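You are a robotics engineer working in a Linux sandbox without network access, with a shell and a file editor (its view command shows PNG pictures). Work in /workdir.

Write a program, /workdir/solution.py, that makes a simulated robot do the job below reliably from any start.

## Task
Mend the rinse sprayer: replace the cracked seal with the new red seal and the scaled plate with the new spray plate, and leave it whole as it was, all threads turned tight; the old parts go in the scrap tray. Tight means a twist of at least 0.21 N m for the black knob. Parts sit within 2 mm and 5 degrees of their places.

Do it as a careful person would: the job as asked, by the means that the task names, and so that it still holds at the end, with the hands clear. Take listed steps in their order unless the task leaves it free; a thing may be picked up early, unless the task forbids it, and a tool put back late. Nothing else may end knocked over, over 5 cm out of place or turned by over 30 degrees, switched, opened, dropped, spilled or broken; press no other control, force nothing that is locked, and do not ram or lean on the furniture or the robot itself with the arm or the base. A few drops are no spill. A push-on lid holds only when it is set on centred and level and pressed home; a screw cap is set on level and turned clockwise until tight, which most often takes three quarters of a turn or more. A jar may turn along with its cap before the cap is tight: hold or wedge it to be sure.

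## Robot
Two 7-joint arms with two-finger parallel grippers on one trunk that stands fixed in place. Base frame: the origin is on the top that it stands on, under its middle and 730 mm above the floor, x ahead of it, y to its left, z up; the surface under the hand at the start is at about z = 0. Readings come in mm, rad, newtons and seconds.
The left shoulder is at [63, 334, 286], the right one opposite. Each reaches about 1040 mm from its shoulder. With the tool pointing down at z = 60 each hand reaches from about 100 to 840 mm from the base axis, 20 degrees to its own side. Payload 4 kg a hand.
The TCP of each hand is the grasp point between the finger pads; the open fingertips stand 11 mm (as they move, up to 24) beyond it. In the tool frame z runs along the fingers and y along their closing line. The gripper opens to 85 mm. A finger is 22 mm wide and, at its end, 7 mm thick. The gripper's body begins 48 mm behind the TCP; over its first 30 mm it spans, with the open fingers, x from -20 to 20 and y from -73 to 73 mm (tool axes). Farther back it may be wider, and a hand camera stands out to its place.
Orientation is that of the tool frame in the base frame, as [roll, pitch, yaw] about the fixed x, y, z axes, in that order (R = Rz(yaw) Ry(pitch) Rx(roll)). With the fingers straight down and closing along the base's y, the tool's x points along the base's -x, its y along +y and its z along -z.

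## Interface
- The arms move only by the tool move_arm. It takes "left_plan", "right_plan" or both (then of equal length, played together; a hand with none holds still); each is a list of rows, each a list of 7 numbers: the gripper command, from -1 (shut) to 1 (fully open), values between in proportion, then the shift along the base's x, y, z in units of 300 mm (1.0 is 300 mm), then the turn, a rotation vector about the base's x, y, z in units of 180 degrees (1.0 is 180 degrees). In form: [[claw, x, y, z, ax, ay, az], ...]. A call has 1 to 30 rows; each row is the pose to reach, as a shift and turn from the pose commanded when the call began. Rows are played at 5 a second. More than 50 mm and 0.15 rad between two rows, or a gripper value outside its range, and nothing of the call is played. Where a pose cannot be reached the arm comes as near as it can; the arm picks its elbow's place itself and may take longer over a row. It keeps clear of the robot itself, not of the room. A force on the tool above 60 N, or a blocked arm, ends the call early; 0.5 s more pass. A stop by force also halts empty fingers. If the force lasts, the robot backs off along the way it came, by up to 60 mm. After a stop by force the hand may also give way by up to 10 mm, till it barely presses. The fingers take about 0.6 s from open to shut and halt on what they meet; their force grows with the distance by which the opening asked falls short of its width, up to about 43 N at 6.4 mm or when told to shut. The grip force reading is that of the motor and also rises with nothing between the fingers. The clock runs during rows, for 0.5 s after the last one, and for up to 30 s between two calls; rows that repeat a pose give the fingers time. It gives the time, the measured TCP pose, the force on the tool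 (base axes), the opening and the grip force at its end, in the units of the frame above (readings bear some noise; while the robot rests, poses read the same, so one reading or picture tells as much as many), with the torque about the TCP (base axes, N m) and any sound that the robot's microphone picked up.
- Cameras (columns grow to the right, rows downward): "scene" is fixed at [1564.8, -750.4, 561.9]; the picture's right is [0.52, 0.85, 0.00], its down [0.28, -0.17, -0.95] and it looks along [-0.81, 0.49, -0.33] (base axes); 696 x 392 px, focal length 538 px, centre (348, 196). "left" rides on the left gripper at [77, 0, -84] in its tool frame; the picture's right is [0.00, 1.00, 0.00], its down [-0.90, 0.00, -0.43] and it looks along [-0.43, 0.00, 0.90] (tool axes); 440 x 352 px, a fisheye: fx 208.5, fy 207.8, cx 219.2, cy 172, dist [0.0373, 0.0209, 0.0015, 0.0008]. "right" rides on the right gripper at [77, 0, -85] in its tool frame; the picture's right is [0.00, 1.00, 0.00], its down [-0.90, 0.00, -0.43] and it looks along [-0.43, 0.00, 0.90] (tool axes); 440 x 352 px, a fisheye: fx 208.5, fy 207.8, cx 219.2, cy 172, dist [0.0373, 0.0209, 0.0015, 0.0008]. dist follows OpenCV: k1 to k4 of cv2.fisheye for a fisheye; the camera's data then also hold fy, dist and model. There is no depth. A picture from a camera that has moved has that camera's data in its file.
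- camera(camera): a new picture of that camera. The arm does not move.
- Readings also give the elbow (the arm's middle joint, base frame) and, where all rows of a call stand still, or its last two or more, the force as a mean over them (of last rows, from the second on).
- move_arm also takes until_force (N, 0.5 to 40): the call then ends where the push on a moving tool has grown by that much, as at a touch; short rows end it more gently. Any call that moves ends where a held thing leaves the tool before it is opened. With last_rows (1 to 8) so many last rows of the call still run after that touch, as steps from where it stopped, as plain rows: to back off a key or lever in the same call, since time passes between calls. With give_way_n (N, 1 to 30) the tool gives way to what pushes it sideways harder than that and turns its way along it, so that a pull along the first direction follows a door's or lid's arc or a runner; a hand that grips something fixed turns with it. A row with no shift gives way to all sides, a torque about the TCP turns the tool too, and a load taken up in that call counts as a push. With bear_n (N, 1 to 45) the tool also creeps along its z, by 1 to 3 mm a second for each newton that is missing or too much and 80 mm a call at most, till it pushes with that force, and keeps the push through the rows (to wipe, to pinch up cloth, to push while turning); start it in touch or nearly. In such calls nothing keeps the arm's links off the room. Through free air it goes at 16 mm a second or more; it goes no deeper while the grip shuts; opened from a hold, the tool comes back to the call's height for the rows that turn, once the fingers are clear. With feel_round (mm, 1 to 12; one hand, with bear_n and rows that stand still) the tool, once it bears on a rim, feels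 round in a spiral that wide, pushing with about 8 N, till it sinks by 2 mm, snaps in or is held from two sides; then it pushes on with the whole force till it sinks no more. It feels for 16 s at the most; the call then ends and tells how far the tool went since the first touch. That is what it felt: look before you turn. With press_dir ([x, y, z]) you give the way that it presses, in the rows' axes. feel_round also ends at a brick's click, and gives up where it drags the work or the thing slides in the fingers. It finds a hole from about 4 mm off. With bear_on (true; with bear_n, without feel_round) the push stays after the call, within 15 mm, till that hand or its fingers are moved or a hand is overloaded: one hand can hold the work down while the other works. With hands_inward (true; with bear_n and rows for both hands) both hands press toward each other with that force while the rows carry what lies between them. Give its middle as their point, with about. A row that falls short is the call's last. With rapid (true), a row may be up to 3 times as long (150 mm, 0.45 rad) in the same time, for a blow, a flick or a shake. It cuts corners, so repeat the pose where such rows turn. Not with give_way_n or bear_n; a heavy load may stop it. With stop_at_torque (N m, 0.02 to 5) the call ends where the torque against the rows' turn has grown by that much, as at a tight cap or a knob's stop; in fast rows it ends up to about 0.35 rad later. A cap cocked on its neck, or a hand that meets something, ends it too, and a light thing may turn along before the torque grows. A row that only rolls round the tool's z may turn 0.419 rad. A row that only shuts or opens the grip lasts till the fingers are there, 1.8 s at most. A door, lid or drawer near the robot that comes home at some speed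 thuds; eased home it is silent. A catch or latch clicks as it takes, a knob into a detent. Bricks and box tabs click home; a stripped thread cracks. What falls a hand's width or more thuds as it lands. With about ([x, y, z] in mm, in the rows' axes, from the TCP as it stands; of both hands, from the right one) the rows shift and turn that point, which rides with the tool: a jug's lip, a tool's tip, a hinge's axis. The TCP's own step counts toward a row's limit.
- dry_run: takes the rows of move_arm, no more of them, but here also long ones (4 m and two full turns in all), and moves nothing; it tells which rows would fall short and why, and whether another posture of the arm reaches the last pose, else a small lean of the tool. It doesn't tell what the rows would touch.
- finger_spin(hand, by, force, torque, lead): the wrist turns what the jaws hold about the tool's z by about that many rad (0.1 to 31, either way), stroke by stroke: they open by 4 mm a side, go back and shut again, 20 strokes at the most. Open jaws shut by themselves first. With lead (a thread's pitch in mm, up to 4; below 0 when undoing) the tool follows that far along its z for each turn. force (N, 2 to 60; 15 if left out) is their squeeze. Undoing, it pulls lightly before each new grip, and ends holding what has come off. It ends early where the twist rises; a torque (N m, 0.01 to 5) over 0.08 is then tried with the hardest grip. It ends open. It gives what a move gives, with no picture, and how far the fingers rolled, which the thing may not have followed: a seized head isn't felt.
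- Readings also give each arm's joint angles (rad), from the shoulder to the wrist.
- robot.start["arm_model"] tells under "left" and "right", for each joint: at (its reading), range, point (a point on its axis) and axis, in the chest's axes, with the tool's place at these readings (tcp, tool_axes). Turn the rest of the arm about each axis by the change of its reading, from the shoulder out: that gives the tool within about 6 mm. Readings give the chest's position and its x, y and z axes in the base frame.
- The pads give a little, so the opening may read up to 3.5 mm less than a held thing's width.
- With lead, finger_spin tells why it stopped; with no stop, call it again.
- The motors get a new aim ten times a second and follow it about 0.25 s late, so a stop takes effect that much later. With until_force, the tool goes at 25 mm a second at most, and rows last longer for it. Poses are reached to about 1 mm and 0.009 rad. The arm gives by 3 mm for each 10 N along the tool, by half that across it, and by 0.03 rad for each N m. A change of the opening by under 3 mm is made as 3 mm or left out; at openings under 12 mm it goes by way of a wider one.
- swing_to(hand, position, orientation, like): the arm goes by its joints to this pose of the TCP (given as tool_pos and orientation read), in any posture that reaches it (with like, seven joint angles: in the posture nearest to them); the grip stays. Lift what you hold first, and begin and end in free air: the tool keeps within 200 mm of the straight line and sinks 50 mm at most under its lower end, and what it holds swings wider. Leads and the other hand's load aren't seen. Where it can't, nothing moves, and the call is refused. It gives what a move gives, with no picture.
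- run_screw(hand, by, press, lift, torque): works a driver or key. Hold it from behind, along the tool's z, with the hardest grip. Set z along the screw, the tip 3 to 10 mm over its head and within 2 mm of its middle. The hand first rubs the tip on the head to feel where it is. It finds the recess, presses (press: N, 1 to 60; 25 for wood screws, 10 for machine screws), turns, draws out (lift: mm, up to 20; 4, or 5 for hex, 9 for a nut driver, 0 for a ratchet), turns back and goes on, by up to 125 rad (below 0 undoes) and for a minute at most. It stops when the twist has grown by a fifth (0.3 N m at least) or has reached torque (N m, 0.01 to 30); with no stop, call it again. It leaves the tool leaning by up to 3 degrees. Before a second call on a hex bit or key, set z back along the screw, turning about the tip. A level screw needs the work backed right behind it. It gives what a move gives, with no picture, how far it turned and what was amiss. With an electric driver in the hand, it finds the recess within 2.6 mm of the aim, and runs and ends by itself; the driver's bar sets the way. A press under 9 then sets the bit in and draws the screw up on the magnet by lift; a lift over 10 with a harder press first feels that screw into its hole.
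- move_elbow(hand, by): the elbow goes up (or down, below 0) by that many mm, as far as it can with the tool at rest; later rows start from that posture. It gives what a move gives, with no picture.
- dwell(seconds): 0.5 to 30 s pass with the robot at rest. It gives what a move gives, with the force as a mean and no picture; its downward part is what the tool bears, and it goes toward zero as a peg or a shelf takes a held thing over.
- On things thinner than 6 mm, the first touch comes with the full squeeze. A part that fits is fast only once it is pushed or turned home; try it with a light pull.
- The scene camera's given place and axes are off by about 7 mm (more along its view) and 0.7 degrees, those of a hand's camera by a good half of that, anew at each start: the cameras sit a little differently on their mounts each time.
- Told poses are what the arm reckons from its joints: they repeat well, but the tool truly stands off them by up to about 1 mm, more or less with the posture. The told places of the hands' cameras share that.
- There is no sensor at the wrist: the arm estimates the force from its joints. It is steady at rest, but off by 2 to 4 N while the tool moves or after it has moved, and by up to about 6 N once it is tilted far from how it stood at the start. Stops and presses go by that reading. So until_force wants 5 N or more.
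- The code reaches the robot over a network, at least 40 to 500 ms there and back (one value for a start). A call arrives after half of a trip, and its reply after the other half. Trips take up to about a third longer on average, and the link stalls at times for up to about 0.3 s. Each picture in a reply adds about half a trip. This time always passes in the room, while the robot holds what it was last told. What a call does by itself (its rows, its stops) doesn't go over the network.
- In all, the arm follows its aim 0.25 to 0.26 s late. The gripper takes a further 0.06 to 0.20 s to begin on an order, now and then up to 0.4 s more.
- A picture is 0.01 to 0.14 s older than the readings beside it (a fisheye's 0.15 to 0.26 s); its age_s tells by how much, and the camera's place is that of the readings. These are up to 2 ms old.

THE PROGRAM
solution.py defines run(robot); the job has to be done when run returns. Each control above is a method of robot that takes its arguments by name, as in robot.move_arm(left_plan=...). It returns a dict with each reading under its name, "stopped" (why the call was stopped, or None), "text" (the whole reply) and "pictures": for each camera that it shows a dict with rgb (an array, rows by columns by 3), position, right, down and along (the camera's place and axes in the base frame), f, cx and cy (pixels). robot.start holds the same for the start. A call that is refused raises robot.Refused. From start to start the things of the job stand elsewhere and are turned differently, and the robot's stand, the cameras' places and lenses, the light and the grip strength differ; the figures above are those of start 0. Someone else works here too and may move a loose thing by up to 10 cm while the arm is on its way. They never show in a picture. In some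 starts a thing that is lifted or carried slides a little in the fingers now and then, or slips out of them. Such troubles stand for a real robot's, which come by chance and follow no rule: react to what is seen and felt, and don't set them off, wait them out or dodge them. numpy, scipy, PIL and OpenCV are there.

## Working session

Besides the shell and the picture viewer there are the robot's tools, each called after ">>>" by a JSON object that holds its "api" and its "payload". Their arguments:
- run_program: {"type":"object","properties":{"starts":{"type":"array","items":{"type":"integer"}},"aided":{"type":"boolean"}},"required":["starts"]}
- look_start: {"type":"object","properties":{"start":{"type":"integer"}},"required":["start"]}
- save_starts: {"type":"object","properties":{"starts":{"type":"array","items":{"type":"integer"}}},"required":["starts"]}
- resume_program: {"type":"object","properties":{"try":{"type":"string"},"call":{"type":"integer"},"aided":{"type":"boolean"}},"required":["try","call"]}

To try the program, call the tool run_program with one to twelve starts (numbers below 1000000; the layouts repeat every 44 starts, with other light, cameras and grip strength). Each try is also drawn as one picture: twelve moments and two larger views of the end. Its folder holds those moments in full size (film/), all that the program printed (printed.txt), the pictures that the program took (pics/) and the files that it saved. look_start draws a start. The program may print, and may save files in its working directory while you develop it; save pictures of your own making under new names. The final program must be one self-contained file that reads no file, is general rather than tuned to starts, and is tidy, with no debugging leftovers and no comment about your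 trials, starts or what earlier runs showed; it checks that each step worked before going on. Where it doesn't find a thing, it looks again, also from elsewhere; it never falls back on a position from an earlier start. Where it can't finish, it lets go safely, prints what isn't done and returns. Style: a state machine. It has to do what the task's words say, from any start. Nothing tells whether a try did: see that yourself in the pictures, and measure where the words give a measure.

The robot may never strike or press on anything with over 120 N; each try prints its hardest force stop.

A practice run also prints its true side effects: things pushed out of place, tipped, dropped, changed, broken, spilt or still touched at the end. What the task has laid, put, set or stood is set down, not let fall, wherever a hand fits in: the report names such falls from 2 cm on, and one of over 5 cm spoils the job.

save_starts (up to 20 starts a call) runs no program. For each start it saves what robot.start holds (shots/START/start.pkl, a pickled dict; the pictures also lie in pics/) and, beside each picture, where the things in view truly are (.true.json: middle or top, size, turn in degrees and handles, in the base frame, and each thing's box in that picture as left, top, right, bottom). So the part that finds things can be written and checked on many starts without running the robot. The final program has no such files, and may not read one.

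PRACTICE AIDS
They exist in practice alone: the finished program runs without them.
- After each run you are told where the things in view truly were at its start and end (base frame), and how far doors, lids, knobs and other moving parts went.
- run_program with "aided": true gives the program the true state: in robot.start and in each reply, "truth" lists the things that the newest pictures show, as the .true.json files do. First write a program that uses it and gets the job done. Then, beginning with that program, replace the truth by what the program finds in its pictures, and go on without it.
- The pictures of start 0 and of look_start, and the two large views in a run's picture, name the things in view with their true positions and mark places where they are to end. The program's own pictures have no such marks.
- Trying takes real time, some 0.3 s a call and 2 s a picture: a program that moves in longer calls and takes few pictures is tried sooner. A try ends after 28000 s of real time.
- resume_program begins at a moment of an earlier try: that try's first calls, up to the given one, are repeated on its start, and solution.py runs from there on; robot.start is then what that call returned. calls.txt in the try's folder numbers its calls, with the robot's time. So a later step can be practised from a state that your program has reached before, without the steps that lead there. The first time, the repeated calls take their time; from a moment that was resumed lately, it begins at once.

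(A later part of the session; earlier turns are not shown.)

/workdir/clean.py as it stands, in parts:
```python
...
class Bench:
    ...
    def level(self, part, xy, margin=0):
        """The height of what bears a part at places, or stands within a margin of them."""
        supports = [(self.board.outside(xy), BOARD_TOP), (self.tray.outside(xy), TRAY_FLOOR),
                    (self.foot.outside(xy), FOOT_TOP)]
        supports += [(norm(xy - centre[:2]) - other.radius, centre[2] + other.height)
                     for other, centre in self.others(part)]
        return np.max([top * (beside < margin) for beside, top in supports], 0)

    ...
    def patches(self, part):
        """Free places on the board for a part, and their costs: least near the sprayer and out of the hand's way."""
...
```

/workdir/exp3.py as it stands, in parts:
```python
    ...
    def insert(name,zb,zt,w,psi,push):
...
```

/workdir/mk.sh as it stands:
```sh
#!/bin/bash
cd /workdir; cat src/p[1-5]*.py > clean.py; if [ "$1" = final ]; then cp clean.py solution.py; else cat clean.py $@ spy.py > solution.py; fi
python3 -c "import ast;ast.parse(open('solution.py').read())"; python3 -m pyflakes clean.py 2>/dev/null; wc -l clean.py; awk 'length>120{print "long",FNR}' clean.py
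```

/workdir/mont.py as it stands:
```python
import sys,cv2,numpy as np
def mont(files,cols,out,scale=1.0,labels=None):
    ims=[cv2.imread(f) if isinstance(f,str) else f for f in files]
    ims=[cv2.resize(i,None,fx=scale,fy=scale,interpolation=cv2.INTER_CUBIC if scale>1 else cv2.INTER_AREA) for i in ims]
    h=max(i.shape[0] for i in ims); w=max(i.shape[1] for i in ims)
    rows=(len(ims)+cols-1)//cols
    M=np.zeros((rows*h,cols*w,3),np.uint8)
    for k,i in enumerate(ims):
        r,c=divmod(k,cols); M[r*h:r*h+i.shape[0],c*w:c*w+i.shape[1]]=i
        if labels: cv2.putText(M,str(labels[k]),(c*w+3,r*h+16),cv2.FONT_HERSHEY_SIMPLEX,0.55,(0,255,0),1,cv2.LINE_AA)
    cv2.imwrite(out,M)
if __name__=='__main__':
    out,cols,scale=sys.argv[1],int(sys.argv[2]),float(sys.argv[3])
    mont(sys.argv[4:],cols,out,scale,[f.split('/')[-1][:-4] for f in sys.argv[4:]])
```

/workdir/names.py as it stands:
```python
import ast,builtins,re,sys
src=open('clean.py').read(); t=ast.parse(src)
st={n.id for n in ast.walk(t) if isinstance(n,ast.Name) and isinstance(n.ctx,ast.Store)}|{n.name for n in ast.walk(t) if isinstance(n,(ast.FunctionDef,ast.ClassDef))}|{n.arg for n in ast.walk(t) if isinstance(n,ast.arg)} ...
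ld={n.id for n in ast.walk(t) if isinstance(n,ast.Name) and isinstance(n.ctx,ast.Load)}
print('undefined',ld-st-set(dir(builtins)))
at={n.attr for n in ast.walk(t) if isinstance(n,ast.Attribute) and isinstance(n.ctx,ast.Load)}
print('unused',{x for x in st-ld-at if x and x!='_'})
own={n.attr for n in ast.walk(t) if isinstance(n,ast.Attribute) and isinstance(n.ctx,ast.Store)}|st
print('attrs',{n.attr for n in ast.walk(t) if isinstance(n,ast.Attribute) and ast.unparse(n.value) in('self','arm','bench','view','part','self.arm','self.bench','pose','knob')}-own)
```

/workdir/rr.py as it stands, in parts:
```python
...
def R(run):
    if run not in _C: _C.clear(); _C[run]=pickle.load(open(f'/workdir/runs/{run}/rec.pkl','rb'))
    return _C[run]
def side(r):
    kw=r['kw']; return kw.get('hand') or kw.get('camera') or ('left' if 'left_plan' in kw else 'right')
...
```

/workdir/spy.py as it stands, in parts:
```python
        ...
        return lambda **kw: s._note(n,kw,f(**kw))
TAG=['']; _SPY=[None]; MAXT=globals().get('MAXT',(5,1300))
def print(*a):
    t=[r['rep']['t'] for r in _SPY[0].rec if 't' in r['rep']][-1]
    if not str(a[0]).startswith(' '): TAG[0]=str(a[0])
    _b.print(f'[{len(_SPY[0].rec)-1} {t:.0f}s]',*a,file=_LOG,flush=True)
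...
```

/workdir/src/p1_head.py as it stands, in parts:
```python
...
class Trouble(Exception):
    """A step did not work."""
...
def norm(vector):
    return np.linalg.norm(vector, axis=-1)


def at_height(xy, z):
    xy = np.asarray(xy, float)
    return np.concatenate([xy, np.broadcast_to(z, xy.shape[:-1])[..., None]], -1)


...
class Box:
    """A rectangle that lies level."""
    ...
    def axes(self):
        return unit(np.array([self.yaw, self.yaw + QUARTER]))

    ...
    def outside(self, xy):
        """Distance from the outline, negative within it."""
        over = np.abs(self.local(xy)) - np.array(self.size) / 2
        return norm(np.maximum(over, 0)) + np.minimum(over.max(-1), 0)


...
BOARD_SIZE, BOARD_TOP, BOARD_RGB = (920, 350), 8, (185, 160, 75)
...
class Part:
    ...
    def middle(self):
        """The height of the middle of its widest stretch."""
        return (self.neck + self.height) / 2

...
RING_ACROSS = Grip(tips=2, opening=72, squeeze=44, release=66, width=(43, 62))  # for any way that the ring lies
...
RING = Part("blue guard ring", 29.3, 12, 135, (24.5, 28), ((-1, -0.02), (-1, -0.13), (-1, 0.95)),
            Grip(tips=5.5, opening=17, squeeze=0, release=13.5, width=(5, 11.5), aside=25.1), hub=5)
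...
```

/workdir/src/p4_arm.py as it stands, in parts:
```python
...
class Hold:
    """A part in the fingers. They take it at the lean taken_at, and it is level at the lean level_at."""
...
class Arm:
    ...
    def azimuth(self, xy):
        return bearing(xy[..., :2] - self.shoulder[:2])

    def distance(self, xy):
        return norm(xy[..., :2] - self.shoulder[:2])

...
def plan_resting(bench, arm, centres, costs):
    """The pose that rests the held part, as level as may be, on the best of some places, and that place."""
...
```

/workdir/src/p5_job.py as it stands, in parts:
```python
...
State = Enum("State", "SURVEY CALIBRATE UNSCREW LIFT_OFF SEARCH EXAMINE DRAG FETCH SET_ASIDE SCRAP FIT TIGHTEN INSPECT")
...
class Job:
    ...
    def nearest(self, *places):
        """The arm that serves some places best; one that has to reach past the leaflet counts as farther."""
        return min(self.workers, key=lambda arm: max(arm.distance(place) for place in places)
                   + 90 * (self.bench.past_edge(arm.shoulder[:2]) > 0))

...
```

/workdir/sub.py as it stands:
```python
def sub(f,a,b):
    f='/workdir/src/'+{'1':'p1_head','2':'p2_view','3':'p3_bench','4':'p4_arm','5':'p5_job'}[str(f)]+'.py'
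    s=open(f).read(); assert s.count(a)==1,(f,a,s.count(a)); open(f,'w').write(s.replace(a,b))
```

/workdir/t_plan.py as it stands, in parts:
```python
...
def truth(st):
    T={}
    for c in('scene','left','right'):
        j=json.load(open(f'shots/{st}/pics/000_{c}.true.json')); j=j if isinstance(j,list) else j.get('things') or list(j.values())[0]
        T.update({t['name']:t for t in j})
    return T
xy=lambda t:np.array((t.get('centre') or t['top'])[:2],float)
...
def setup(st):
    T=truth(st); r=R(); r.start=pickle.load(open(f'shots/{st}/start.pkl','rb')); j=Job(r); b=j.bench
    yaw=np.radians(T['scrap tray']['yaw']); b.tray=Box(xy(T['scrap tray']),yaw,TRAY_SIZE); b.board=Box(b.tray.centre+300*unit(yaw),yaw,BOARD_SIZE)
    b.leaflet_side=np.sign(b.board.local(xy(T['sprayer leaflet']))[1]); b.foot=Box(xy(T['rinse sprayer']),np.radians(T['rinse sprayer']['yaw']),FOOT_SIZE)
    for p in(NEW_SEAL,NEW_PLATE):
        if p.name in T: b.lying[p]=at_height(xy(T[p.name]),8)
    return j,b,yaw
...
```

```bash
cd /workdir && python3 - <<'E'
from sub import sub
sub(2,'''    other_edges = level(middle[:2], 10) > BOARD_TOP
    if score < (0 if part.neck else 0.22 if other_edges else 0.08) or not coloured:
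''','''    doubtful = abs(axes[2, 2]) < 0.5 and level(middle[:2], 10) != BOARD_TOP  # a wall looks like a disc on edge
    if score < (0 if part.neck else 0.22 if doubtful else 0.08) or not coloured:
''')
E
./mk.sh; python3 t_f4.py | grep -v "^rejected" | head -5
cat > t_st.py <<'E'
from t_plan import *
for st in (0,15,1,6,3,4,32,2,9,8,31):
    j,b,yaw=setup(st); o=[st]
    for arm in j.arms:
        j.arm=arm; arm.hold=Hold(RING,RING_ACROSS,-0.62,np.pi-0.62,sure=False)
        places,costs=b.patches(RING); costs+=0.01*arm.distance(places)+np.maximum(np.abs(arm.distance(places)-475)-165,0)
        near=norm(places-places[costs.argmin()])<200
        try:
            pose,c=plan_resting(b,arm,at_height(places[near],8),costs[near]); T=truth(st)['sprayer leaflet']; L=Box(xy(T),np.radians(T['yaw']),(420,100))
            line=arm.shoulder+np.linspace(0,1,30)[:,None]*(pose.wrist-arm.shoulder)
            o.append(f"{arm.side[0]}{'*' if arm is j.nearest(b.foot.centre) else ' '} l{pose.lean:.2f} az{np.degrees(arm.azimuth(pose.wrist)):.0f} span{norm(pose.wrist-arm.shoulder):.0f} leaf{L.outside(line[:,:2]).min():.0f} at{c[:2]}")
        except Trouble as e: o.append(arm.side[0]+' none')
    print(*o,sep=' | ')
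E
python3 t_st.py
```

```text
1408 clean.py
FALSE 15 177 81 spray plate [756. 159.  14.] t0 near [716. 163.] tray 89 foot 73 -> d[-3. -2.  1.] tilt 0 sc 0.51 t2
WRONG 26 177 552 blue guard ring [696. 214.  23.] t19 near [694. 213.] tray 111 foot 20 -> d[-2. -0. -5.] tilt 9 sc 0.51 t9
FALSE 33 179 249 black knob [818. 383.  22.] t90 near [778. 376.] tray 598 foot 321 -> d[ 1. -5.  1.] tilt 111 sc 0.08 t69
FALSE 78 185 445 blue guard ring [509. 572.  14.] t0 near [295. -47.] tray 136 foot 201 -> d[-200. -608.   16.] tilt 87 sc 0.20 t87
black knob [11. 14. 15. 15. 16. 17. 17. 18. 18. 18. 18. 18. 19. 19. 19. 19. 19. 20. 20. 21. 21. 22. 22. 22. 22. 23. 23. 24. 24. 24. 25. 26. 26. 27. 28. 28. 29. 29. 29. 30. 32. 32. 32. 32. 33.]
0 | l  l1.40 az-71 span458 leaf219 at[ 514. -104.] | r* l1.40 az30 span637 leaf117 at[ 442. -320.]
15 | l  l1.40 az-110 span461 leaf422 at[243. -75.] | r* l1.40 az-19 span655 leaf513 at[ 459. -267.]
1 | l* l1.40 az8 span600 leaf413 at[350. 224.] | r  l1.40 az82 span682 leaf223 at[374.  80.]
6 | l* l1.40 az-22 span619 leaf197 at[278.  80.] | r  l1.40 az80 span537 leaf202 at[470. 128.]
3 | l  l1.40 az-28 span672 leaf-41 at[666. 354.] | r* l1.40 az75 span334 leaf193 at[394. 116.]
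4 | l  l1.40 az-85 span492 leaf77 at[342. 100.] | r* l1.40 az72 span392 leaf171 at[427. 185.]
32 | l  l1.40 az-24 span674 leaf-40 at[665. 391.] | r* l1.40 az69 span434 leaf67 at[461. 221.]
2 | l* l1.40 az19 span465 leaf150 at[548. 154.] | r  l1.40 az-5 span620 leaf109 at[596. -62.]
9 | l* l1.40 az25 span620 leaf107 at[393. 319.] | r  l1.40 az4 span603 leaf152 at[585.  31.]
8 | l  l1.40 az15 span630 leaf76 at[589. 163.] | r* l1.40 az14 span661 leaf135 at[589. 139.]
31 | l* l1.40 az15 span646 leaf179 at[417. 263.] | r  l1.40 az-4 span617 leaf77 at[585. -49.]
```

```bash
cd /workdir && python3 - <<'E'
from sub import sub
sub(2,'''    doubtful = abs(axes[2, 2]) < 0.5 and level(middle[:2], 10) != BOARD_TOP  # a wall looks like a disc on edge
''','''    on_bare_board = all(level(middle[:2], margin) == BOARD_TOP for margin in (-15, 10))
    doubtful = abs(axes[2, 2]) < 0.5 and not on_bare_board  # a straight edge looks much like a standing disc
''')
sub(5,'''                    self.steps.pop(0)
''','''                    self.steps.pop(0)
                    self.misses = 0
''')
sub(5,'''        if not bare.any():
            raise Trouble("no bare patch of the board is seen")
''','')
sub(5,'''        pose, centre = plan_resting(self.bench, arm, centres, costs)
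''','''        if not len(centres):
            raise Trouble(f"no free place is seen for the {part.name}")
        pose, centre = plan_resting(self.bench, arm, centres, costs)
''')
sub(5,'''        bench.ruled_out.clear()
''','''        bench.ruled_out.clear()
        if self.steps[0][0] is State.SCRAP:  # the mending need not wait for it
            self.steps.insert(-1, self.steps.pop(0))
''')
E
sed -i 's/(5,1300)/(25,2600)/' spy.py; ./mk.sh; python3 names.py | tail -3; python3 t_plan.py | grep -ci "room"; cat lg.sh tr.sh
```

```text
1412 clean.py
undefined set()
unused {'drag', 'lift_off', 'search', 'unscrew', 'calibrate', 'inspect', 'fetch', 'examine', 'survey', 'scrap', 'tighten', '__init__'}
attrs set()
0
#!/bin/bash
# lg.sh run [head]
sed 's/blue guard ring/ring/g; s/black knob/knob/g; s/the //g' runs/$1/log.txt | cut -c1-110 | head -${2:-60} | tr '\n' ' ' | sed 's/  */ /g'; echo
#!/bin/bash
# troubles of a batch: each trouble with the state before it
for d in runs/$1_*; do echo -n "${d#runs/}: "; awk '/\]  +[^ ]/ && $0 ~ /\]   /{print p " =>" substr($0,index($0,"]")+2)} {p=$0}' $d/log.txt | sed 's/blue guard ring/ring/g; s/black knob/knob/g; s/the //g; s/ [0-9]*s\]/]/' | cut -c1-100 | head -${2:-5} | tr '\n' ';' | sed 's/  */ /g'; echo; done
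```

>>> {"api": "run_program", "payload": {"starts": [232,233,234,235,236,237,238,239,240,241,242,243]}}

```text
start 232: the program ran to its end; ended at 889 s after 219 calls; force stops 0; side effects: none; picture: runs/019_start232/film.png
truly, at the start (base frame, mm): rinse sprayer middle [420.0, 97.0, 85.0], turned 115.0 degrees; red seal middle [584.0, 145.0, 13.0], turned 132.0 degrees; spray plate middle [591.0, 348.0, 14.0], turned 20.0 degrees; blue guard ring middle [420.0, 97.0, 141.0], turned 115.0 degrees; black knob middle [420.0, 97.0, 152.0], turned 115.0 degrees; cracked seal middle [420.0, 97.0, 118.0], turned 115.0 degrees; scaled plate middle [420.0, 97.0, 129.0], turned 115.0 degrees; scrap tray top [490.0, -226.0, 12.0], turned 90.0 degrees; sprayer leaflet middle [192.0, 27.0, 133.0], turned 90.0 degrees; scrap tray middle [490.0, -226.0, 21.0], turned 90.0 degrees; yellow prep board middle [491.0, 74.0, 4.0], turned 90.0 degrees
truly, at the end (base frame, mm): rinse sprayer middle [420.0, 97.0, 85.0], turned 115.0 degrees; red seal middle [420.0, 97.0, 118.0], turned 117.0 degrees; spray plate middle [419.0, 97.0, 129.0], turned -16.0 degrees; blue guard ring middle [420.0, 96.0, 141.0], turned 115.0 degrees; black knob middle [420.0, 97.0, 152.0], turned -124.0 degrees; cracked seal middle [484.0, -184.0, 17.0], turned 138.0 degrees; scaled plate middle [514.0, -239.0, 18.0], turned 68.0 degrees; scrap tray top [490.0, -226.0, 12.0], turned 90.0 degrees
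truly, parts that move: brown carton left bottom flap turns from 90 (shut) to 0 (open) degrees: 0 at the start, 0 to 0 on the way, 0 at the end; brown carton back bottom flap turns from 90 (shut) to 0 (open) degrees: 0 at the start, 0 to 0 on the way, 0 at the end; brown carton front bottom flap turns from 90 (shut) to 0 (open) degrees: 0 at the start, 0 to 0 on the way, 0 at the end
[219 888s] The sprayer is mended.

start 233: the program ran to its end; ended at 844 s after 192 calls; force stops 0; side effects: none; picture: runs/019_start233/film.png
truly, at the start (base frame, mm): rinse sprayer middle [601.0, 206.0, 85.0], turned 156.0 degrees; red seal middle [406.0, 263.0, 13.0], turned 75.0 degrees; spray plate middle [442.0, 111.0, 14.0], turned -160.0 degrees; blue guard ring middle [601.0, 206.0, 141.0], turned 156.0 degrees; black knob middle [601.0, 206.0, 152.0], turned 156.0 degrees; cracked seal middle [601.0, 206.0, 118.0], turned 156.0 degrees; scaled plate middle [601.0, 206.0, 129.0], turned 156.0 degrees; scrap tray top [922.0, 193.0, 12.0], turned -180.0 degrees; sprayer leaflet middle [505.0, -136.0, 133.0], turned 170.0 degrees
truly, at the end (base frame, mm): rinse sprayer middle [601.0, 206.0, 85.0], turned 156.0 degrees; red seal middle [601.0, 206.0, 118.0], turned 75.0 degrees; spray plate middle [600.0, 206.0, 129.0], turned -143.0 degrees; blue guard ring middle [600.0, 206.0, 141.0], turned 156.0 degrees; black knob middle [601.0, 206.0, 152.0], turned -76.0 degrees; cracked seal middle [949.0, 199.0, 17.0], turned 173.0 degrees; scaled plate middle [881.0, 176.0, 18.0], turned 141.0 degrees; scrap tray top [921.0, 193.0, 12.0], turned -180.0 degrees
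[192 844s] The sprayer is mended.

start 234: the program ran to its end; ended at 812 s after 196 calls; force stops 0; side effects: none; picture: runs/019_start234/film.png
truly, at the start (base frame, mm): rinse sprayer middle [656.0, 187.0, 85.0], turned 154.0 degrees; red seal middle [407.0, 78.0, 13.0], turned -175.0 degrees; spray plate middle [483.0, 270.0, 14.0], turned -78.0 degrees; blue guard ring middle [656.0, 187.0, 141.0], turned 154.0 degrees; black knob middle [656.0, 187.0, 152.0], turned 154.0 degrees; cracked seal middle [656.0, 187.0, 118.0], turned 154.0 degrees; scaled plate middle [656.0, 187.0, 129.0], turned 154.0 degrees; scrap tray top [898.0, 190.0, 12.0], turned -180.0 degrees; sprayer leaflet middle [579.0, -130.0, 133.0], turned 175.0 degrees; yellow prep board middle [598.0, 189.0, 4.0], turned -180.0 degrees
truly, at the end (base frame, mm): rinse sprayer middle [656.0, 188.0, 85.0], turned 154.0 degrees; red seal middle [657.0, 188.0, 118.0], turned -153.0 degrees; spray plate middle [656.0, 188.0, 129.0], turned -84.0 degrees; blue guard ring middle [656.0, 188.0, 141.0], turned 153.0 degrees; black knob middle [656.0, 188.0, 152.0], turned 103.0 degrees; cracked seal middle [916.0, 201.0, 17.0], turned 168.0 degrees; scaled plate middle [855.0, 172.0, 18.0], turned 148.0 degrees; scrap tray top [898.0, 190.0, 12.0], turned -180.0 degrees
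truly, parts that move: brown carton back bottom flap turns from 90 (shut) to 0 (open) degrees: 0 at the start, 0 to 0 on the way, 0 at the end; brown carton back wall turns from 90 (shut) to 0 (open) degrees: 178 at the start, 178 to 178 on the way, 178 at the end; brown carton right bottom flap turns from 90 (shut) to 0 (open) degrees: -0 at the start, -0 to -0 on the way, -0 at the end; brown carton front bottom flap turns from 90 (shut) to 0 (open) degrees: 0 at the start, 0 to 0 on the way, 0 at the end; brown carton left wall turns from 90 (shut) to 0 (open) degrees: 2 at the start, 2 to 2 on the way, 2 at the end; brown carton left bottom flap turns from 90 (shut) to 0 (open) degrees: 0 at the start, 0 to 0 on the way, 0 at the end
[196 812s] The sprayer is mended.

start 235: the program ran to its end; ended at 864 s after 238 calls; force stops 0; side effects: none; picture: runs/019_start235/film.png
truly, at the start (base frame, mm): rinse sprayer middle [555.0, -174.0, 85.0], turned -42.0 degrees; red seal middle [699.0, -95.0, 13.0], turned 78.0 degrees; spray plate middle [789.0, -319.0, 14.0], turned 102.0 degrees; blue guard ring middle [555.0, -174.0, 141.0], turned -42.0 degrees; black knob middle [555.0, -174.0, 152.0], turned -42.0 degrees; cracked seal middle [555.0, -174.0, 118.0], turned -42.0 degrees; scaled plate middle [555.0, -174.0, 129.0], turned -42.0 degrees; scrap tray top [303.0, -195.0, 12.0], turned 0.0 degrees; sprayer leaflet middle [662.0, 122.0, 133.0], turned -2.0 degrees; yellow prep board middle [603.0, -195.0, 4.0], turned 0.0 degrees; scrap tray middle [303.0, -195.0, 21.0], turned 0.0 degrees
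truly, at the end (base frame, mm): rinse sprayer middle [555.0, -174.0, 85.0], turned -42.0 degrees; red seal middle [555.0, -173.0, 118.0], turned 76.0 degrees; spray plate middle [555.0, -174.0, 129.0], turned 133.0 degrees; blue guard ring middle [555.0, -173.0, 141.0], turned -42.0 degrees; black knob middle [555.0, -174.0, 152.0], turned 83.0 degrees; cracked seal middle [340.0, -224.0, 17.0], turned -34.0 degrees; scaled plate middle [323.0, -170.0, 18.0], turned 16.0 degrees; scrap tray top [303.0, -195.0, 12.0], turned 0.0 degrees
[238 864s] The sprayer is mended.

start 236: the program ran to its end; ended at 845 s after 194 calls; force stops 0; side effects: none; picture: runs/019_start236/film.png
truly, at the start (base frame, mm): rinse sprayer middle [659.0, 173.0, 85.0], turned 147.0 degrees; red seal middle [309.0, 146.0, 13.0], turned -99.0 degrees; spray plate middle [434.0, 134.0, 14.0], turned 115.0 degrees; blue guard ring middle [659.0, 173.0, 141.0], turned 147.0 degrees; black knob middle [659.0, 173.0, 152.0], turned 147.0 degrees; cracked seal middle [659.0, 173.0, 118.0], turned 147.0 degrees; scaled plate middle [659.0, 173.0, 129.0], turned 147.0 degrees; scrap tray top [883.0, 192.0, 12.0], turned 180.0 degrees; sprayer leaflet middle [556.0, -138.0, 133.0], turned -176.0 degrees
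truly, at the end (base frame, mm): rinse sprayer middle [659.0, 173.0, 85.0], turned 147.0 degrees; red seal middle [659.0, 173.0, 118.0], turned -76.0 degrees; spray plate middle [658.0, 173.0, 129.0], turned 127.0 degrees; blue guard ring middle [659.0, 173.0, 141.0], turned 146.0 degrees; black knob middle [659.0, 173.0, 152.0], turned 83.0 degrees; cracked seal middle [903.0, 198.0, 17.0], turned 161.0 degrees; scaled plate middle [841.0, 174.0, 18.0], turned 132.0 degrees; scrap tray top [883.0, 192.0, 12.0], turned 180.0 degrees
truly, parts that move: brown carton back bottom flap turns from 90 (shut) to 0 (open) degrees: 0 at the start, 0 to 0 on the way, 0 at the end; brown carton right bottom flap turns from 90 (shut) to 0 (open) degrees: -0 at the start, -0 to -0 on the way, -0 at the end; brown carton front bottom flap turns from 90 (shut) to 0 (open) degrees: 0 at the start, 0 to 0 on the way, 0 at the end; brown carton left bottom flap turns from 90 (shut) to 0 (open) degrees: 0 at the start, 0 to 0 on the way, 0 at the end
[194 845s] The sprayer is mended.

start 237: the program ran to its end; ended at 787 s after 193 calls; force stops 0; side effects: none; picture: runs/019_start237/film.png
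truly, at the start (base frame, mm): rinse sprayer middle [627.0, 255.0, 85.0], turned 161.0 degrees; red seal middle [358.0, 283.0, 13.0], turned -161.0 degrees; spray plate middle [584.0, 106.0, 14.0], turned 121.0 degrees; blue guard ring middle [627.0, 255.0, 141.0], turned 161.0 degrees; black knob middle [627.0, 255.0, 152.0], turned 161.0 degrees; cracked seal middle [627.0, 255.0, 118.0], turned 161.0 degrees; scaled plate middle [627.0, 255.0, 129.0], turned 161.0 degrees; scrap tray top [918.0, 191.0, 12.0], turned -180.0 degrees; sprayer leaflet middle [492.0, -130.0, 133.0], turned 172.0 degrees
truly, at the end (base frame, mm): rinse sprayer middle [627.0, 255.0, 85.0], turned 162.0 degrees; red seal middle [627.0, 256.0, 118.0], turned -159.0 degrees; spray plate middle [628.0, 255.0, 129.0], turned 136.0 degrees; blue guard ring middle [628.0, 256.0, 141.0], turned 161.0 degrees; black knob middle [627.0, 255.0, 152.0], turned 110.0 degrees; cracked seal middle [940.0, 184.0, 17.0], turned 168.0 degrees; scaled plate middle [867.0, 204.0, 18.0], turned 161.0 degrees; scrap tray top [918.0, 191.0, 12.0], turned -180.0 degrees
[193 787s] The sprayer is mended.

start 238: the program ran to its end; ended at 871 s after 226 calls; force stops 0; side effects: none; picture: runs/019_start238/film.png
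truly, at the start (base frame, mm): rinse sprayer middle [557.0, -99.0, 85.0], turned 69.0 degrees; red seal middle [644.0, 107.0, 13.0], turned 161.0 degrees; spray plate middle [387.0, -107.0, 14.0], turned -109.0 degrees; blue guard ring middle [557.0, -99.0, 141.0], turned 69.0 degrees; black knob middle [557.0, -99.0, 152.0], turned 69.0 degrees; cracked seal middle [557.0, -99.0, 118.0], turned 69.0 degrees; scaled plate middle [557.0, -99.0, 129.0], turned 69.0 degrees; scrap tray top [489.0, -384.0, 12.0], turned 89.0 degrees; sprayer leaflet middle [165.0, -8.0, 133.0], turned 87.0 degrees; scrap tray middle [489.0, -384.0, 21.0], turned 89.0 degrees; yellow prep board middle [493.0, -84.0, 4.0], turned 89.0 degrees
truly, at the end (base frame, mm): rinse sprayer middle [557.0, -99.0, 85.0], turned 69.0 degrees; red seal middle [557.0, -99.0, 118.0], turned 140.0 degrees; spray plate middle [557.0, -100.0, 129.0], turned -97.0 degrees; blue guard ring middle [557.0, -100.0, 141.0], turned 68.0 degrees; black knob middle [557.0, -99.0, 152.0], turned -168.0 degrees; cracked seal middle [466.0, -421.0, 17.0], turned 32.0 degrees; scaled plate middle [514.0, -374.0, 18.0], turned 40.0 degrees; scrap tray top [489.0, -384.0, 12.0], turned 89.0 degrees; scrap tray middle [489.0, -384.0, 21.0], turned 89.0 degrees
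truly, parts that move: brown carton left bottom flap turns from 90 (shut) to 0 (open) degrees: 0 at the start, 0 to 0 on the way, 0 at the end; brown carton front bottom flap turns from 90 (shut) to 0 (open) degrees: 0 at the start, 0 to 0 on the way, 0 at the end; brown carton back bottom flap turns from 90 (shut) to 0 (open) degrees: 0 at the start, 0 to 0 on the way, 0 at the end
[226 871s] The sprayer is mended.

start 239: the program ran to its end; ended at 858 s after 214 calls; force stops 0; side effects: none; picture: runs/019_start239/film.png
truly, at the start (base frame, mm): rinse sprayer middle [570.0, 5.0, 85.0], turned 88.0 degrees; red seal middle [608.0, 300.0, 13.0], turned 95.0 degrees; spray plate middle [461.0, 170.0, 14.0], turned -141.0 degrees; blue guard ring middle [570.0, 5.0, 141.0], turned 88.0 degrees; black knob middle [570.0, 5.0, 152.0], turned 88.0 degrees; cracked seal middle [570.0, 5.0, 118.0], turned 88.0 degrees; scaled plate middle [570.0, 5.0, 129.0], turned 88.0 degrees; scrap tray top [490.0, -273.0, 12.0], turned 89.0 degrees; scrap tray middle [490.0, -273.0, 21.0], turned 89.0 degrees; yellow prep board middle [493.0, 27.0, 4.0], turned 89.0 degrees; sprayer leaflet middle [181.0, 13.0, 133.0], turned 96.0 degrees
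truly, at the end (base frame, mm): rinse sprayer middle [570.0, 5.0, 85.0], turned 88.0 degrees; red seal middle [570.0, 5.0, 118.0], turned 64.0 degrees; spray plate middle [570.0, 5.0, 129.0], turned -153.0 degrees; blue guard ring middle [570.0, 4.0, 141.0], turned 87.0 degrees; black knob middle [570.0, 5.0, 152.0], turned 29.0 degrees; cracked seal middle [485.0, -232.0, 17.0], turned -13.0 degrees; scaled plate middle [515.0, -285.0, 18.0], turned 61.0 degrees; scrap tray top [490.0, -273.0, 12.0], turned 89.0 degrees
truly, parts that move: brown carton back bottom flap turns from 90 (shut) to 0 (open) degrees: 0 at the start, 0 to 0 on the way, 0 at the end; brown carton back wall turns from 90 (shut) to 0 (open) degrees: 178 at the start, 178 to 178 on the way, 178 at the end; brown carton right bottom flap turns from 90 (shut) to 0 (open) degrees: -0 at the start, -0 to -0 on the way, -0 at the end; brown carton front bottom flap turns from 90 (shut) to 0 (open) degrees: 0 at the start, 0 to 0 on the way, 0 at the end; brown carton left bottom flap turns from 90 (shut) to 0 (open) degrees: 0 at the start, 0 to 0 on the way, 0 at the end
[214 858s] The sprayer is mended.

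start 240: the program ran to its end; ended at 886 s after 248 calls; force stops 0; side effects: none; picture: runs/019_start240/film.png
truly, at the start (base frame, mm): rinse sprayer middle [459.0, 71.0, 85.0], turned 83.0 degrees; red seal middle [589.0, 71.0, 13.0], turned 75.0 degrees; spray plate middle [654.0, 216.0, 14.0], turned -170.0 degrees; blue guard ring middle [459.0, 71.0, 141.0], turned 83.0 degrees; black knob middle [459.0, 71.0, 152.0], turned 83.0 degrees; cracked seal middle [459.0, 71.0, 118.0], turned 83.0 degrees; scaled plate middle [459.0, 71.0, 129.0], turned 83.0 degrees; scrap tray top [500.0, -290.0, 12.0], turned 90.0 degrees; sprayer leaflet middle [206.0, 33.0, 133.0], turned 90.0 degrees; yellow prep board middle [500.0, 10.0, 4.0], turned 90.0 degrees
truly, at the end (base frame, mm): rinse sprayer middle [458.0, 71.0, 85.0], turned 83.0 degrees; red seal middle [458.0, 71.0, 118.0], turned 39.0 degrees; spray plate middle [458.0, 70.0, 129.0], turned 167.0 degrees; blue guard ring middle [458.0, 70.0, 141.0], turned 83.0 degrees; black knob middle [458.0, 71.0, 152.0], turned -153.0 degrees; cracked seal middle [495.0, -247.0, 17.0], turned -28.0 degrees; scaled plate middle [524.0, -302.0, 18.0], turned 42.0 degrees; scrap tray top [500.0, -290.0, 12.0], turned 90.0 degrees
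[248 885s] The sprayer is mended.

start 241: the program ran to its end; ended at 813 s after 216 calls; force stops 0; side effects: none; picture: runs/019_start241/film.png
truly, at the start (base frame, mm): rinse sprayer middle [460.0, 37.0, 85.0], turned 141.0 degrees; red seal middle [628.0, 260.0, 13.0], turned 8.0 degrees; spray plate middle [437.0, 238.0, 14.0], turned 89.0 degrees; blue guard ring middle [460.0, 37.0, 141.0], turned 141.0 degrees; black knob middle [460.0, 37.0, 152.0], turned 141.0 degrees; cracked seal middle [460.0, 37.0, 118.0], turned 141.0 degrees; scaled plate middle [460.0, 37.0, 129.0], turned 141.0 degrees; scrap tray top [492.0, -212.0, 12.0], turned 90.0 degrees; sprayer leaflet middle [185.0, -1.0, 133.0], turned 87.0 degrees; yellow prep board middle [491.0, 88.0, 4.0], turned 90.0 degrees; scrap tray middle [492.0, -212.0, 21.0], turned 90.0 degrees
truly, at the end (base frame, mm): rinse sprayer middle [460.0, 37.0, 85.0], turned 141.0 degrees; red seal middle [460.0, 36.0, 118.0], turned -21.0 degrees; spray plate middle [460.0, 37.0, 129.0], turned 66.0 degrees; blue guard ring middle [459.0, 36.0, 141.0], turned 141.0 degrees; black knob middle [460.0, 37.0, 152.0], turned -101.0 degrees; cracked seal middle [469.0, -189.0, 17.0], turned 79.0 degrees; scaled plate middle [517.0, -225.0, 18.0], turned 102.0 degrees; scrap tray top [492.0, -212.0, 12.0], turned 90.0 degrees
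[216 813s] The sprayer is mended.

start 242: the program ran to its end; ended at 847 s after 214 calls; force stops 0; side effects: none; picture: runs/019_start242/film.png
truly, at the start (base frame, mm): rinse sprayer middle [543.0, 7.0, 85.0], turned 100.0 degrees; red seal middle [653.0, 194.0, 13.0], turned -135.0 degrees; spray plate middle [420.0, 96.0, 14.0], turned -77.0 degrees; blue guard ring middle [543.0, 7.0, 141.0], turned 100.0 degrees; black knob middle [543.0, 7.0, 152.0], turned 100.0 degrees; cracked seal middle [543.0, 7.0, 118.0], turned 100.0 degrees; scaled plate middle [543.0, 7.0, 129.0], turned 100.0 degrees; scrap tray top [500.0, -290.0, 12.0], turned 90.0 degrees; sprayer leaflet middle [201.0, 11.0, 133.0], turned 89.0 degrees; yellow prep board middle [500.0, 10.0, 4.0], turned 90.0 degrees; scrap tray middle [500.0, -290.0, 21.0], turned 90.0 degrees
truly, at the end (base frame, mm): rinse sprayer middle [543.0, 7.0, 85.0], turned 100.0 degrees; red seal middle [544.0, 7.0, 118.0], turned -155.0 degrees; spray plate middle [543.0, 7.0, 129.0], turned -61.0 degrees; blue guard ring middle [543.0, 7.0, 141.0], turned 99.0 degrees; black knob middle [543.0, 7.0, 152.0], turned 33.0 degrees; cracked seal middle [494.0, -247.0, 17.0], turned 3.0 degrees; scaled plate middle [524.0, -302.0, 18.0], turned 68.0 degrees; scrap tray top [500.0, -290.0, 12.0], turned 90.0 degrees
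truly, parts that move: brown carton back wall turns from 90 (shut) to 0 (open) degrees: 178 at the start, 178 to 178 on the way, 178 at the end; brown carton back bottom flap turns from 90 (shut) to 0 (open) degrees: 0 at the start, 0 to 0 on the way, 0 at the end; brown carton right bottom flap turns from 90 (shut) to 0 (open) degrees: -0 at the start, -0 to -0 on the way, -0 at the end; brown carton left bottom flap turns from 90 (shut) to 0 (open) degrees: 0 at the start, 0 to 0 on the way, 0 at the end; brown carton front bottom flap turns from 90 (shut) to 0 (open) degrees: 0 at the start, 0 to 0 on the way, 0 at the end; brown carton left wall turns from 90 (shut) to 0 (open) degrees: 2 at the start, 2 to 2 on the way, 2 at the end
[214 846s] The sprayer is mended.

start 243: the program ran to its end; ended at 836 s after 237 calls; force stops 0; side effects: none; picture: runs/019_start243/film.png
truly, at the start (base frame, mm): rinse sprayer middle [531.0, -159.0, 85.0], turned 110.0 degrees; red seal middle [411.0, 100.0, 13.0], turned 164.0 degrees; spray plate middle [495.0, 22.0, 14.0], turned 151.0 degrees; blue guard ring middle [531.0, -159.0, 141.0], turned 110.0 degrees; black knob middle [531.0, -159.0, 152.0], turned 110.0 degrees; cracked seal middle [531.0, -159.0, 118.0], turned 110.0 degrees; scaled plate middle [531.0, -159.0, 129.0], turned 110.0 degrees; scrap tray top [500.0, -390.0, 12.0], turned 90.0 degrees; sprayer leaflet middle [187.0, 18.0, 133.0], turned 93.0 degrees; scrap tray middle [500.0, -390.0, 21.0], turned 90.0 degrees
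truly, at the end (base frame, mm): rinse sprayer middle [531.0, -159.0, 85.0], turned 110.0 degrees; red seal middle [530.0, -159.0, 118.0], turned 136.0 degrees; spray plate middle [530.0, -158.0, 129.0], turned 132.0 degrees; blue guard ring middle [530.0, -158.0, 141.0], turned 20.0 degrees; black knob middle [531.0, -159.0, 152.0], turned 167.0 degrees; cracked seal middle [477.0, -420.0, 17.0], turned 86.0 degrees; scaled plate middle [525.0, -378.0, 18.0], turned 85.0 degrees; scrap tray top [500.0, -390.0, 12.0], turned 90.0 degrees; scrap tray middle [500.0, -390.0, 21.0], turned 90.0 degrees
truly, parts that move: brown carton left wall turns from 90 (shut) to 0 (open) degrees: 2 at the start, 2 to 2 on the way, 2 at the end; brown carton left bottom flap turns from 90 (shut) to 0 (open) degrees: 0 at the start, 0 to 0 on the way, 0 at the end; brown carton front bottom flap turns from 90 (shut) to 0 (open) degrees: 0 at the start, 0 to 0 on the way, 0 at the end; brown carton back wall turns from 90 (shut) to 0 (open) degrees: 178 at the start, 178 to 178 on the way, 178 at the end; brown carton back bottom flap turns from 90 (shut) to 0 (open) degrees: 0 at the start, 0 to 0 on the way, 0 at the end; brown carton right bottom flap turns from 90 (shut) to 0 (open) degrees: -0 at the start, -0 to -0 on the way, -0 at the end
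[237 836s] The sprayer is mended.
```

```bash
cd /workdir && ./tr.sh 019; python3 - <<'E'
from rr import *
import glob
for f in sorted(glob.glob('runs/019_*/rec.pkl')):
    run=f.split('/')[1]; rec=R(run); S=[r for r in rec if r['name']=='finger_spin' and r['kw']['by']>0]
    print(run[9:],[round(r['rep']['fingers rolled'],1) for r in S],(S[-1]['rep']['stopped'] or '')[:150] if run.endswith('32') else (S[-1]['rep']['stopped'] or '')[:60], [r['rep'].get('heard') for r in rec if r['rep'].get('heard')])
E
```

```text
019_start232: 
019_start233: 
019_start234: 
019_start235: [89] scrap: cracked seal => cracked seal is not in fingers;
019_start236: 
019_start237: 
019_start238: [140] fetch: spray plate => spray plate is not between fingers;
019_start239: 
019_start240: [129] fit: red seal => red seal is not in fingers;[185] fetch: ring => fingers met something above ring;
019_start241: 
019_start242: 
019_start243: [62] lift off: scaled plate => scaled plate is not in fingers;[73] lift off: scaled plate => scaled plate is not in fingers;[108] scrap: cracked seal => cracked seal is not in fingers;
232 [9.0, 9.0, 9.0, 9.0, 2.5, 0.0] the twist at the wrist rose to the torque asked for []
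233 [9.0, 9.0, 9.0, 9.0, 2.1, 0.0] the twist at the wrist rose to the torque asked for []
234 [9.0, 9.0, 9.0, 9.0, 2.4, 0.0] the twist at the wrist rose to the torque asked for []
235 [9.0, 9.0, 9.0, 9.0, 2.3, 0.0] the twist at the wrist rose to the torque asked for ['thud']
236 [9.0, 9.0, 9.0, 9.0, 2.4, 0.0] the twist at the wrist rose to the torque asked for []
237 [9.0, 9.0, 9.0, 9.0, 2.6, 0.0] the twist at the wrist rose to the torque asked for []
238 [9.0, 9.0, 9.0, 9.0, 2.3, 0.0] the twist at the wrist rose to the torque asked for []
239 [9.0, 9.0, 9.0, 9.0, 2.6, 0.0] the twist at the wrist rose to the torque asked for []
240 [9.0, 9.0, 9.0, 9.0, 2.5, 0.0] the twist at the wrist rose to the torque asked for ['thud']
241 [9.0, 9.0, 9.0, 9.0, 2.3, 0.0] the twist at the wrist rose to the torque asked for []
242 [9.0, 9.0, 9.0, 9.0, 2.0, 0.0] the twist at the wrist rose to the torque asked for []
243 [9.0, 9.0, 9.0, 9.0, 2.3, 0.0] the twist at the wrist rose to the torque asked for ['thud']
```

View /workdir/runs/019_start243/film.png

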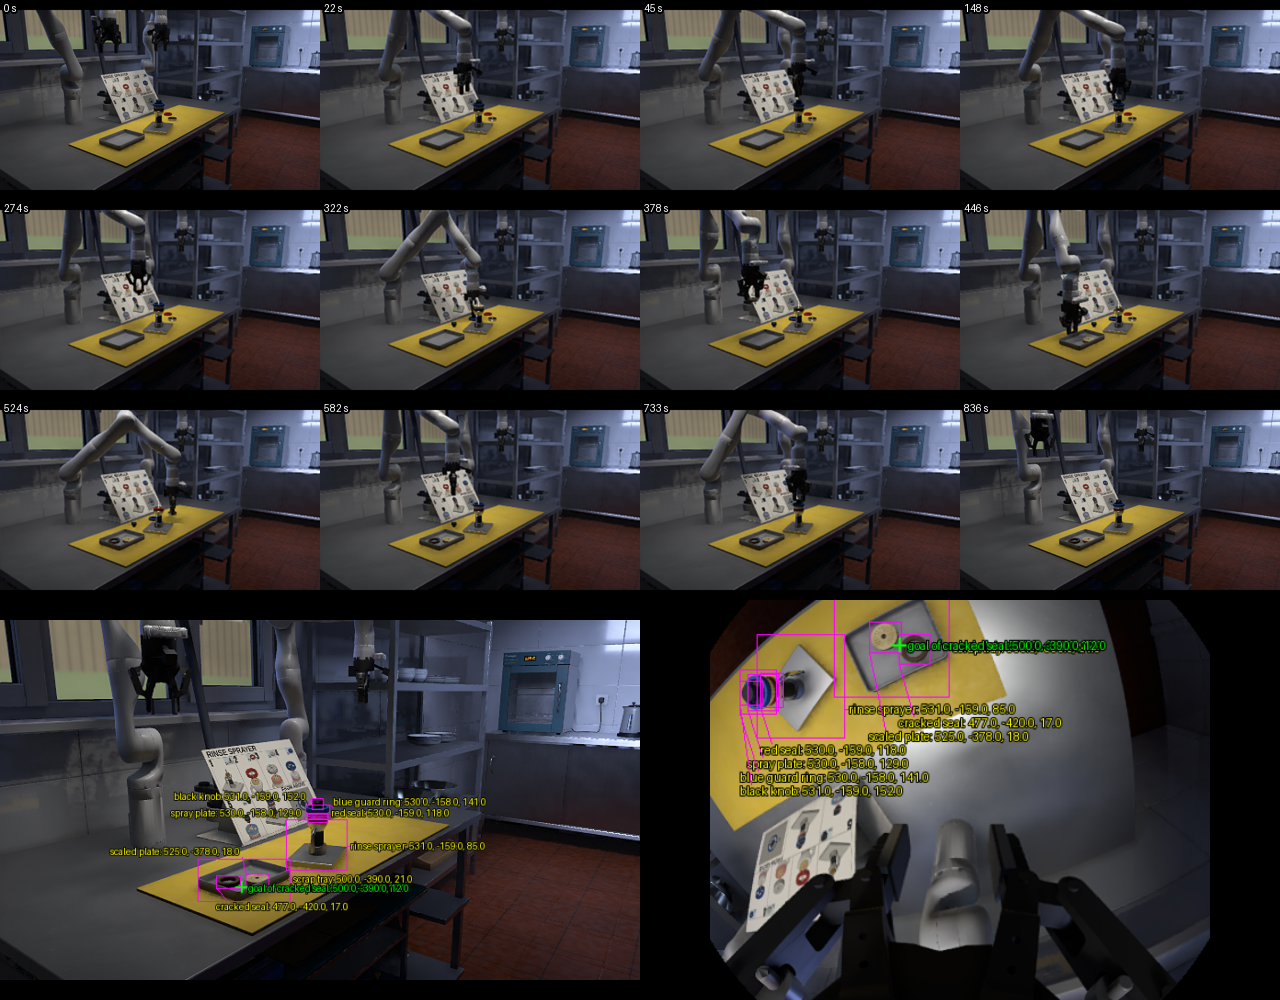

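```bash
cd /workdir && python3 rr.py 019_start238 131 150 | cut -c1-150; python3 rr.py 019_start240 178 198 | cut -c1-170; python3 rr.py pics 4 019_start238:135,139,143 019_start240:180,188
```

```text
131 move_a l n5 t483 p[557.6,-98.7,205.5] F[-0.2,1.9,-0.2] w45.1 g2.3 
132 move_a l n3 t484 p[557,-99.1,192.4] F[0.3,2.1,0.4] w45.1 g2.4 
133 move_a l n30 until=6 t491 p[557.4,-99.8,147.3] F[-0.3,2.4,-0.5] w50.6 g21.7 
134 move_a l n11 until=6 t494 p[557.1,-99.3,136.5] F[-0.1,1.8,-0.9] w50.6 g21.2 row 11 (left hand): the force on the tool changed by as much
135 move_a l n8 until=12 t496 p[557.1,-99.4,136.5] F[-3.1,4.8,10.1] w50.6 g22.3 
136 move_a l n1 t497 p[557,-99.3,136.5] F[-0.3,2,-0.7] w50.6 g21.8 
137 move_a l n2 t499 p[557,-99.3,136.5] F[0,1.6,-1.3] w58.9 g0.0 
138 move_a l n4 t500 p[557.4,-99.3,205.2] F[-0.6,2.2,-1.3] w58.9 g0.0 
139 move_a l n4 t502 p[498.9,-48.5,205.1] F[-0.3,2.1,-1.6] w58.9 g0.1 
140 camera
141 move_a l n6 t504 p[499.2,-49.1,339.7] F[0,0.1,-0.4] w58.9 g0.0 
142 move_a l n19 t508 p[300.4,430.2,399.8] F[2.8,1,-0.7] w58.9 g0.1 
143 move_a r n13 t512 p[323.6,-150.7,204.8] F[-0.7,1.2,0.5] w58.2 g0.1 
144 camera
145 move_a r n4 t513 p[387.4,-107.6,204.5] F[-1.1,1,1.2] w64.3 g0.0 
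146 move_a r n6 t515 p[386.7,-107.8,66.4] F[-1,0,-0.4] w64.3 g0.1 
147 move_a r n15 until=7 t519 p[387.2,-108.8,31.3] F[-1.6,0.5,-0.5] w64.3 g0.1 
148 camera
149 move_a r n3 t520 p[387.3,-108.7,66.8] F[-0.5,0.6,-0.4] w64.3 g0.1 
150 move_a r n6 t522 p[387.2,-108.2,205.3] F[-1.3,0.6,-0.4] w64.3 g0.1 
178 move_a l n3 t563 p[457.8,70.5,191.8] F[-0.8,-0.4,0.5] w51.5 g34.6 
179 move_a l n30 until=6 t569 p[458.2,70.3,147.1] F[-1.2,-0.3,0.5] w51.5 g34.8 
180 move_a l n4 until=6 t571 p[458.1,70.5,146.5] F[-1.1,0.1,1.1] w51.5 g34.0 row 4 (left hand): the force on the tool changed by as much 
181 move_a l n8 until=12 t573 p[458.2,70.5,146.5] F[-1,0.1,0.5] w51.5 g35.2 row 7 (left hand): the force on the tool changed by as much 
182 move_a l n2 t574 p[458.2,70.5,146.4] F[-1.1,-0.4,0] w57.6 g0.0 
183 move_a l n3 t575 p[458.2,70.1,205.3] F[-0.9,1.1,-0.5] w57.6 g0.1 
184 move_a l n4 t577 p[392.7,112.9,204.6] F[0.1,0.9,0.2] w57.6 g0.1 
185 camera
186 move_a l n8 t579 p[450.8,286.3,204.7] F[-2,-1.4,0.7] w57.6 g0.1 
187 camera
188 move_a l n4 t581 p[530.8,302.2,205.2] F[-2,-2,-0.1] w17.3 g0.1 
189 move_a l n6 t583 p[530.6,302.1,72.1] F[-1.5,0,-0.9] w17.3 g0.1 
190 move_a l n14 until=7 t586 p[530.6,302.1,43.2] F[-0.9,0,2] w17.3 g0.0 row 14 (left hand): the force on the tool changed by as much
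191 move_a l n3 t588 p[530.4,302.3,77.8] F[-0.5,0.1,-0.4] w17.3 g0.1 
192 move_a l n6 t590 p[530.8,302.1,205.2] F[-1.6,-0.4,-1.9] w17.3 g0.0 
193 move_a l n4 t591 p[450.6,285.6,204.3] F[0.3,0.2,-1.5] w17.3 g0.0 
194 camera
195 move_a l n3 t592 p[451.8,324.3,205] F[-0.4,-1.6,1.3] w17.3 g0.1 
196 camera
197 move_a l n4 t594 p[531,347.6,205.4] F[-0.4,-0.5,-0.5] w17.3 g0.1 
198 move_a l n6 t596 p[530.4,347.4,72.3] F[-1.5,0.1,-0.6] w17.3 g0.2 
```

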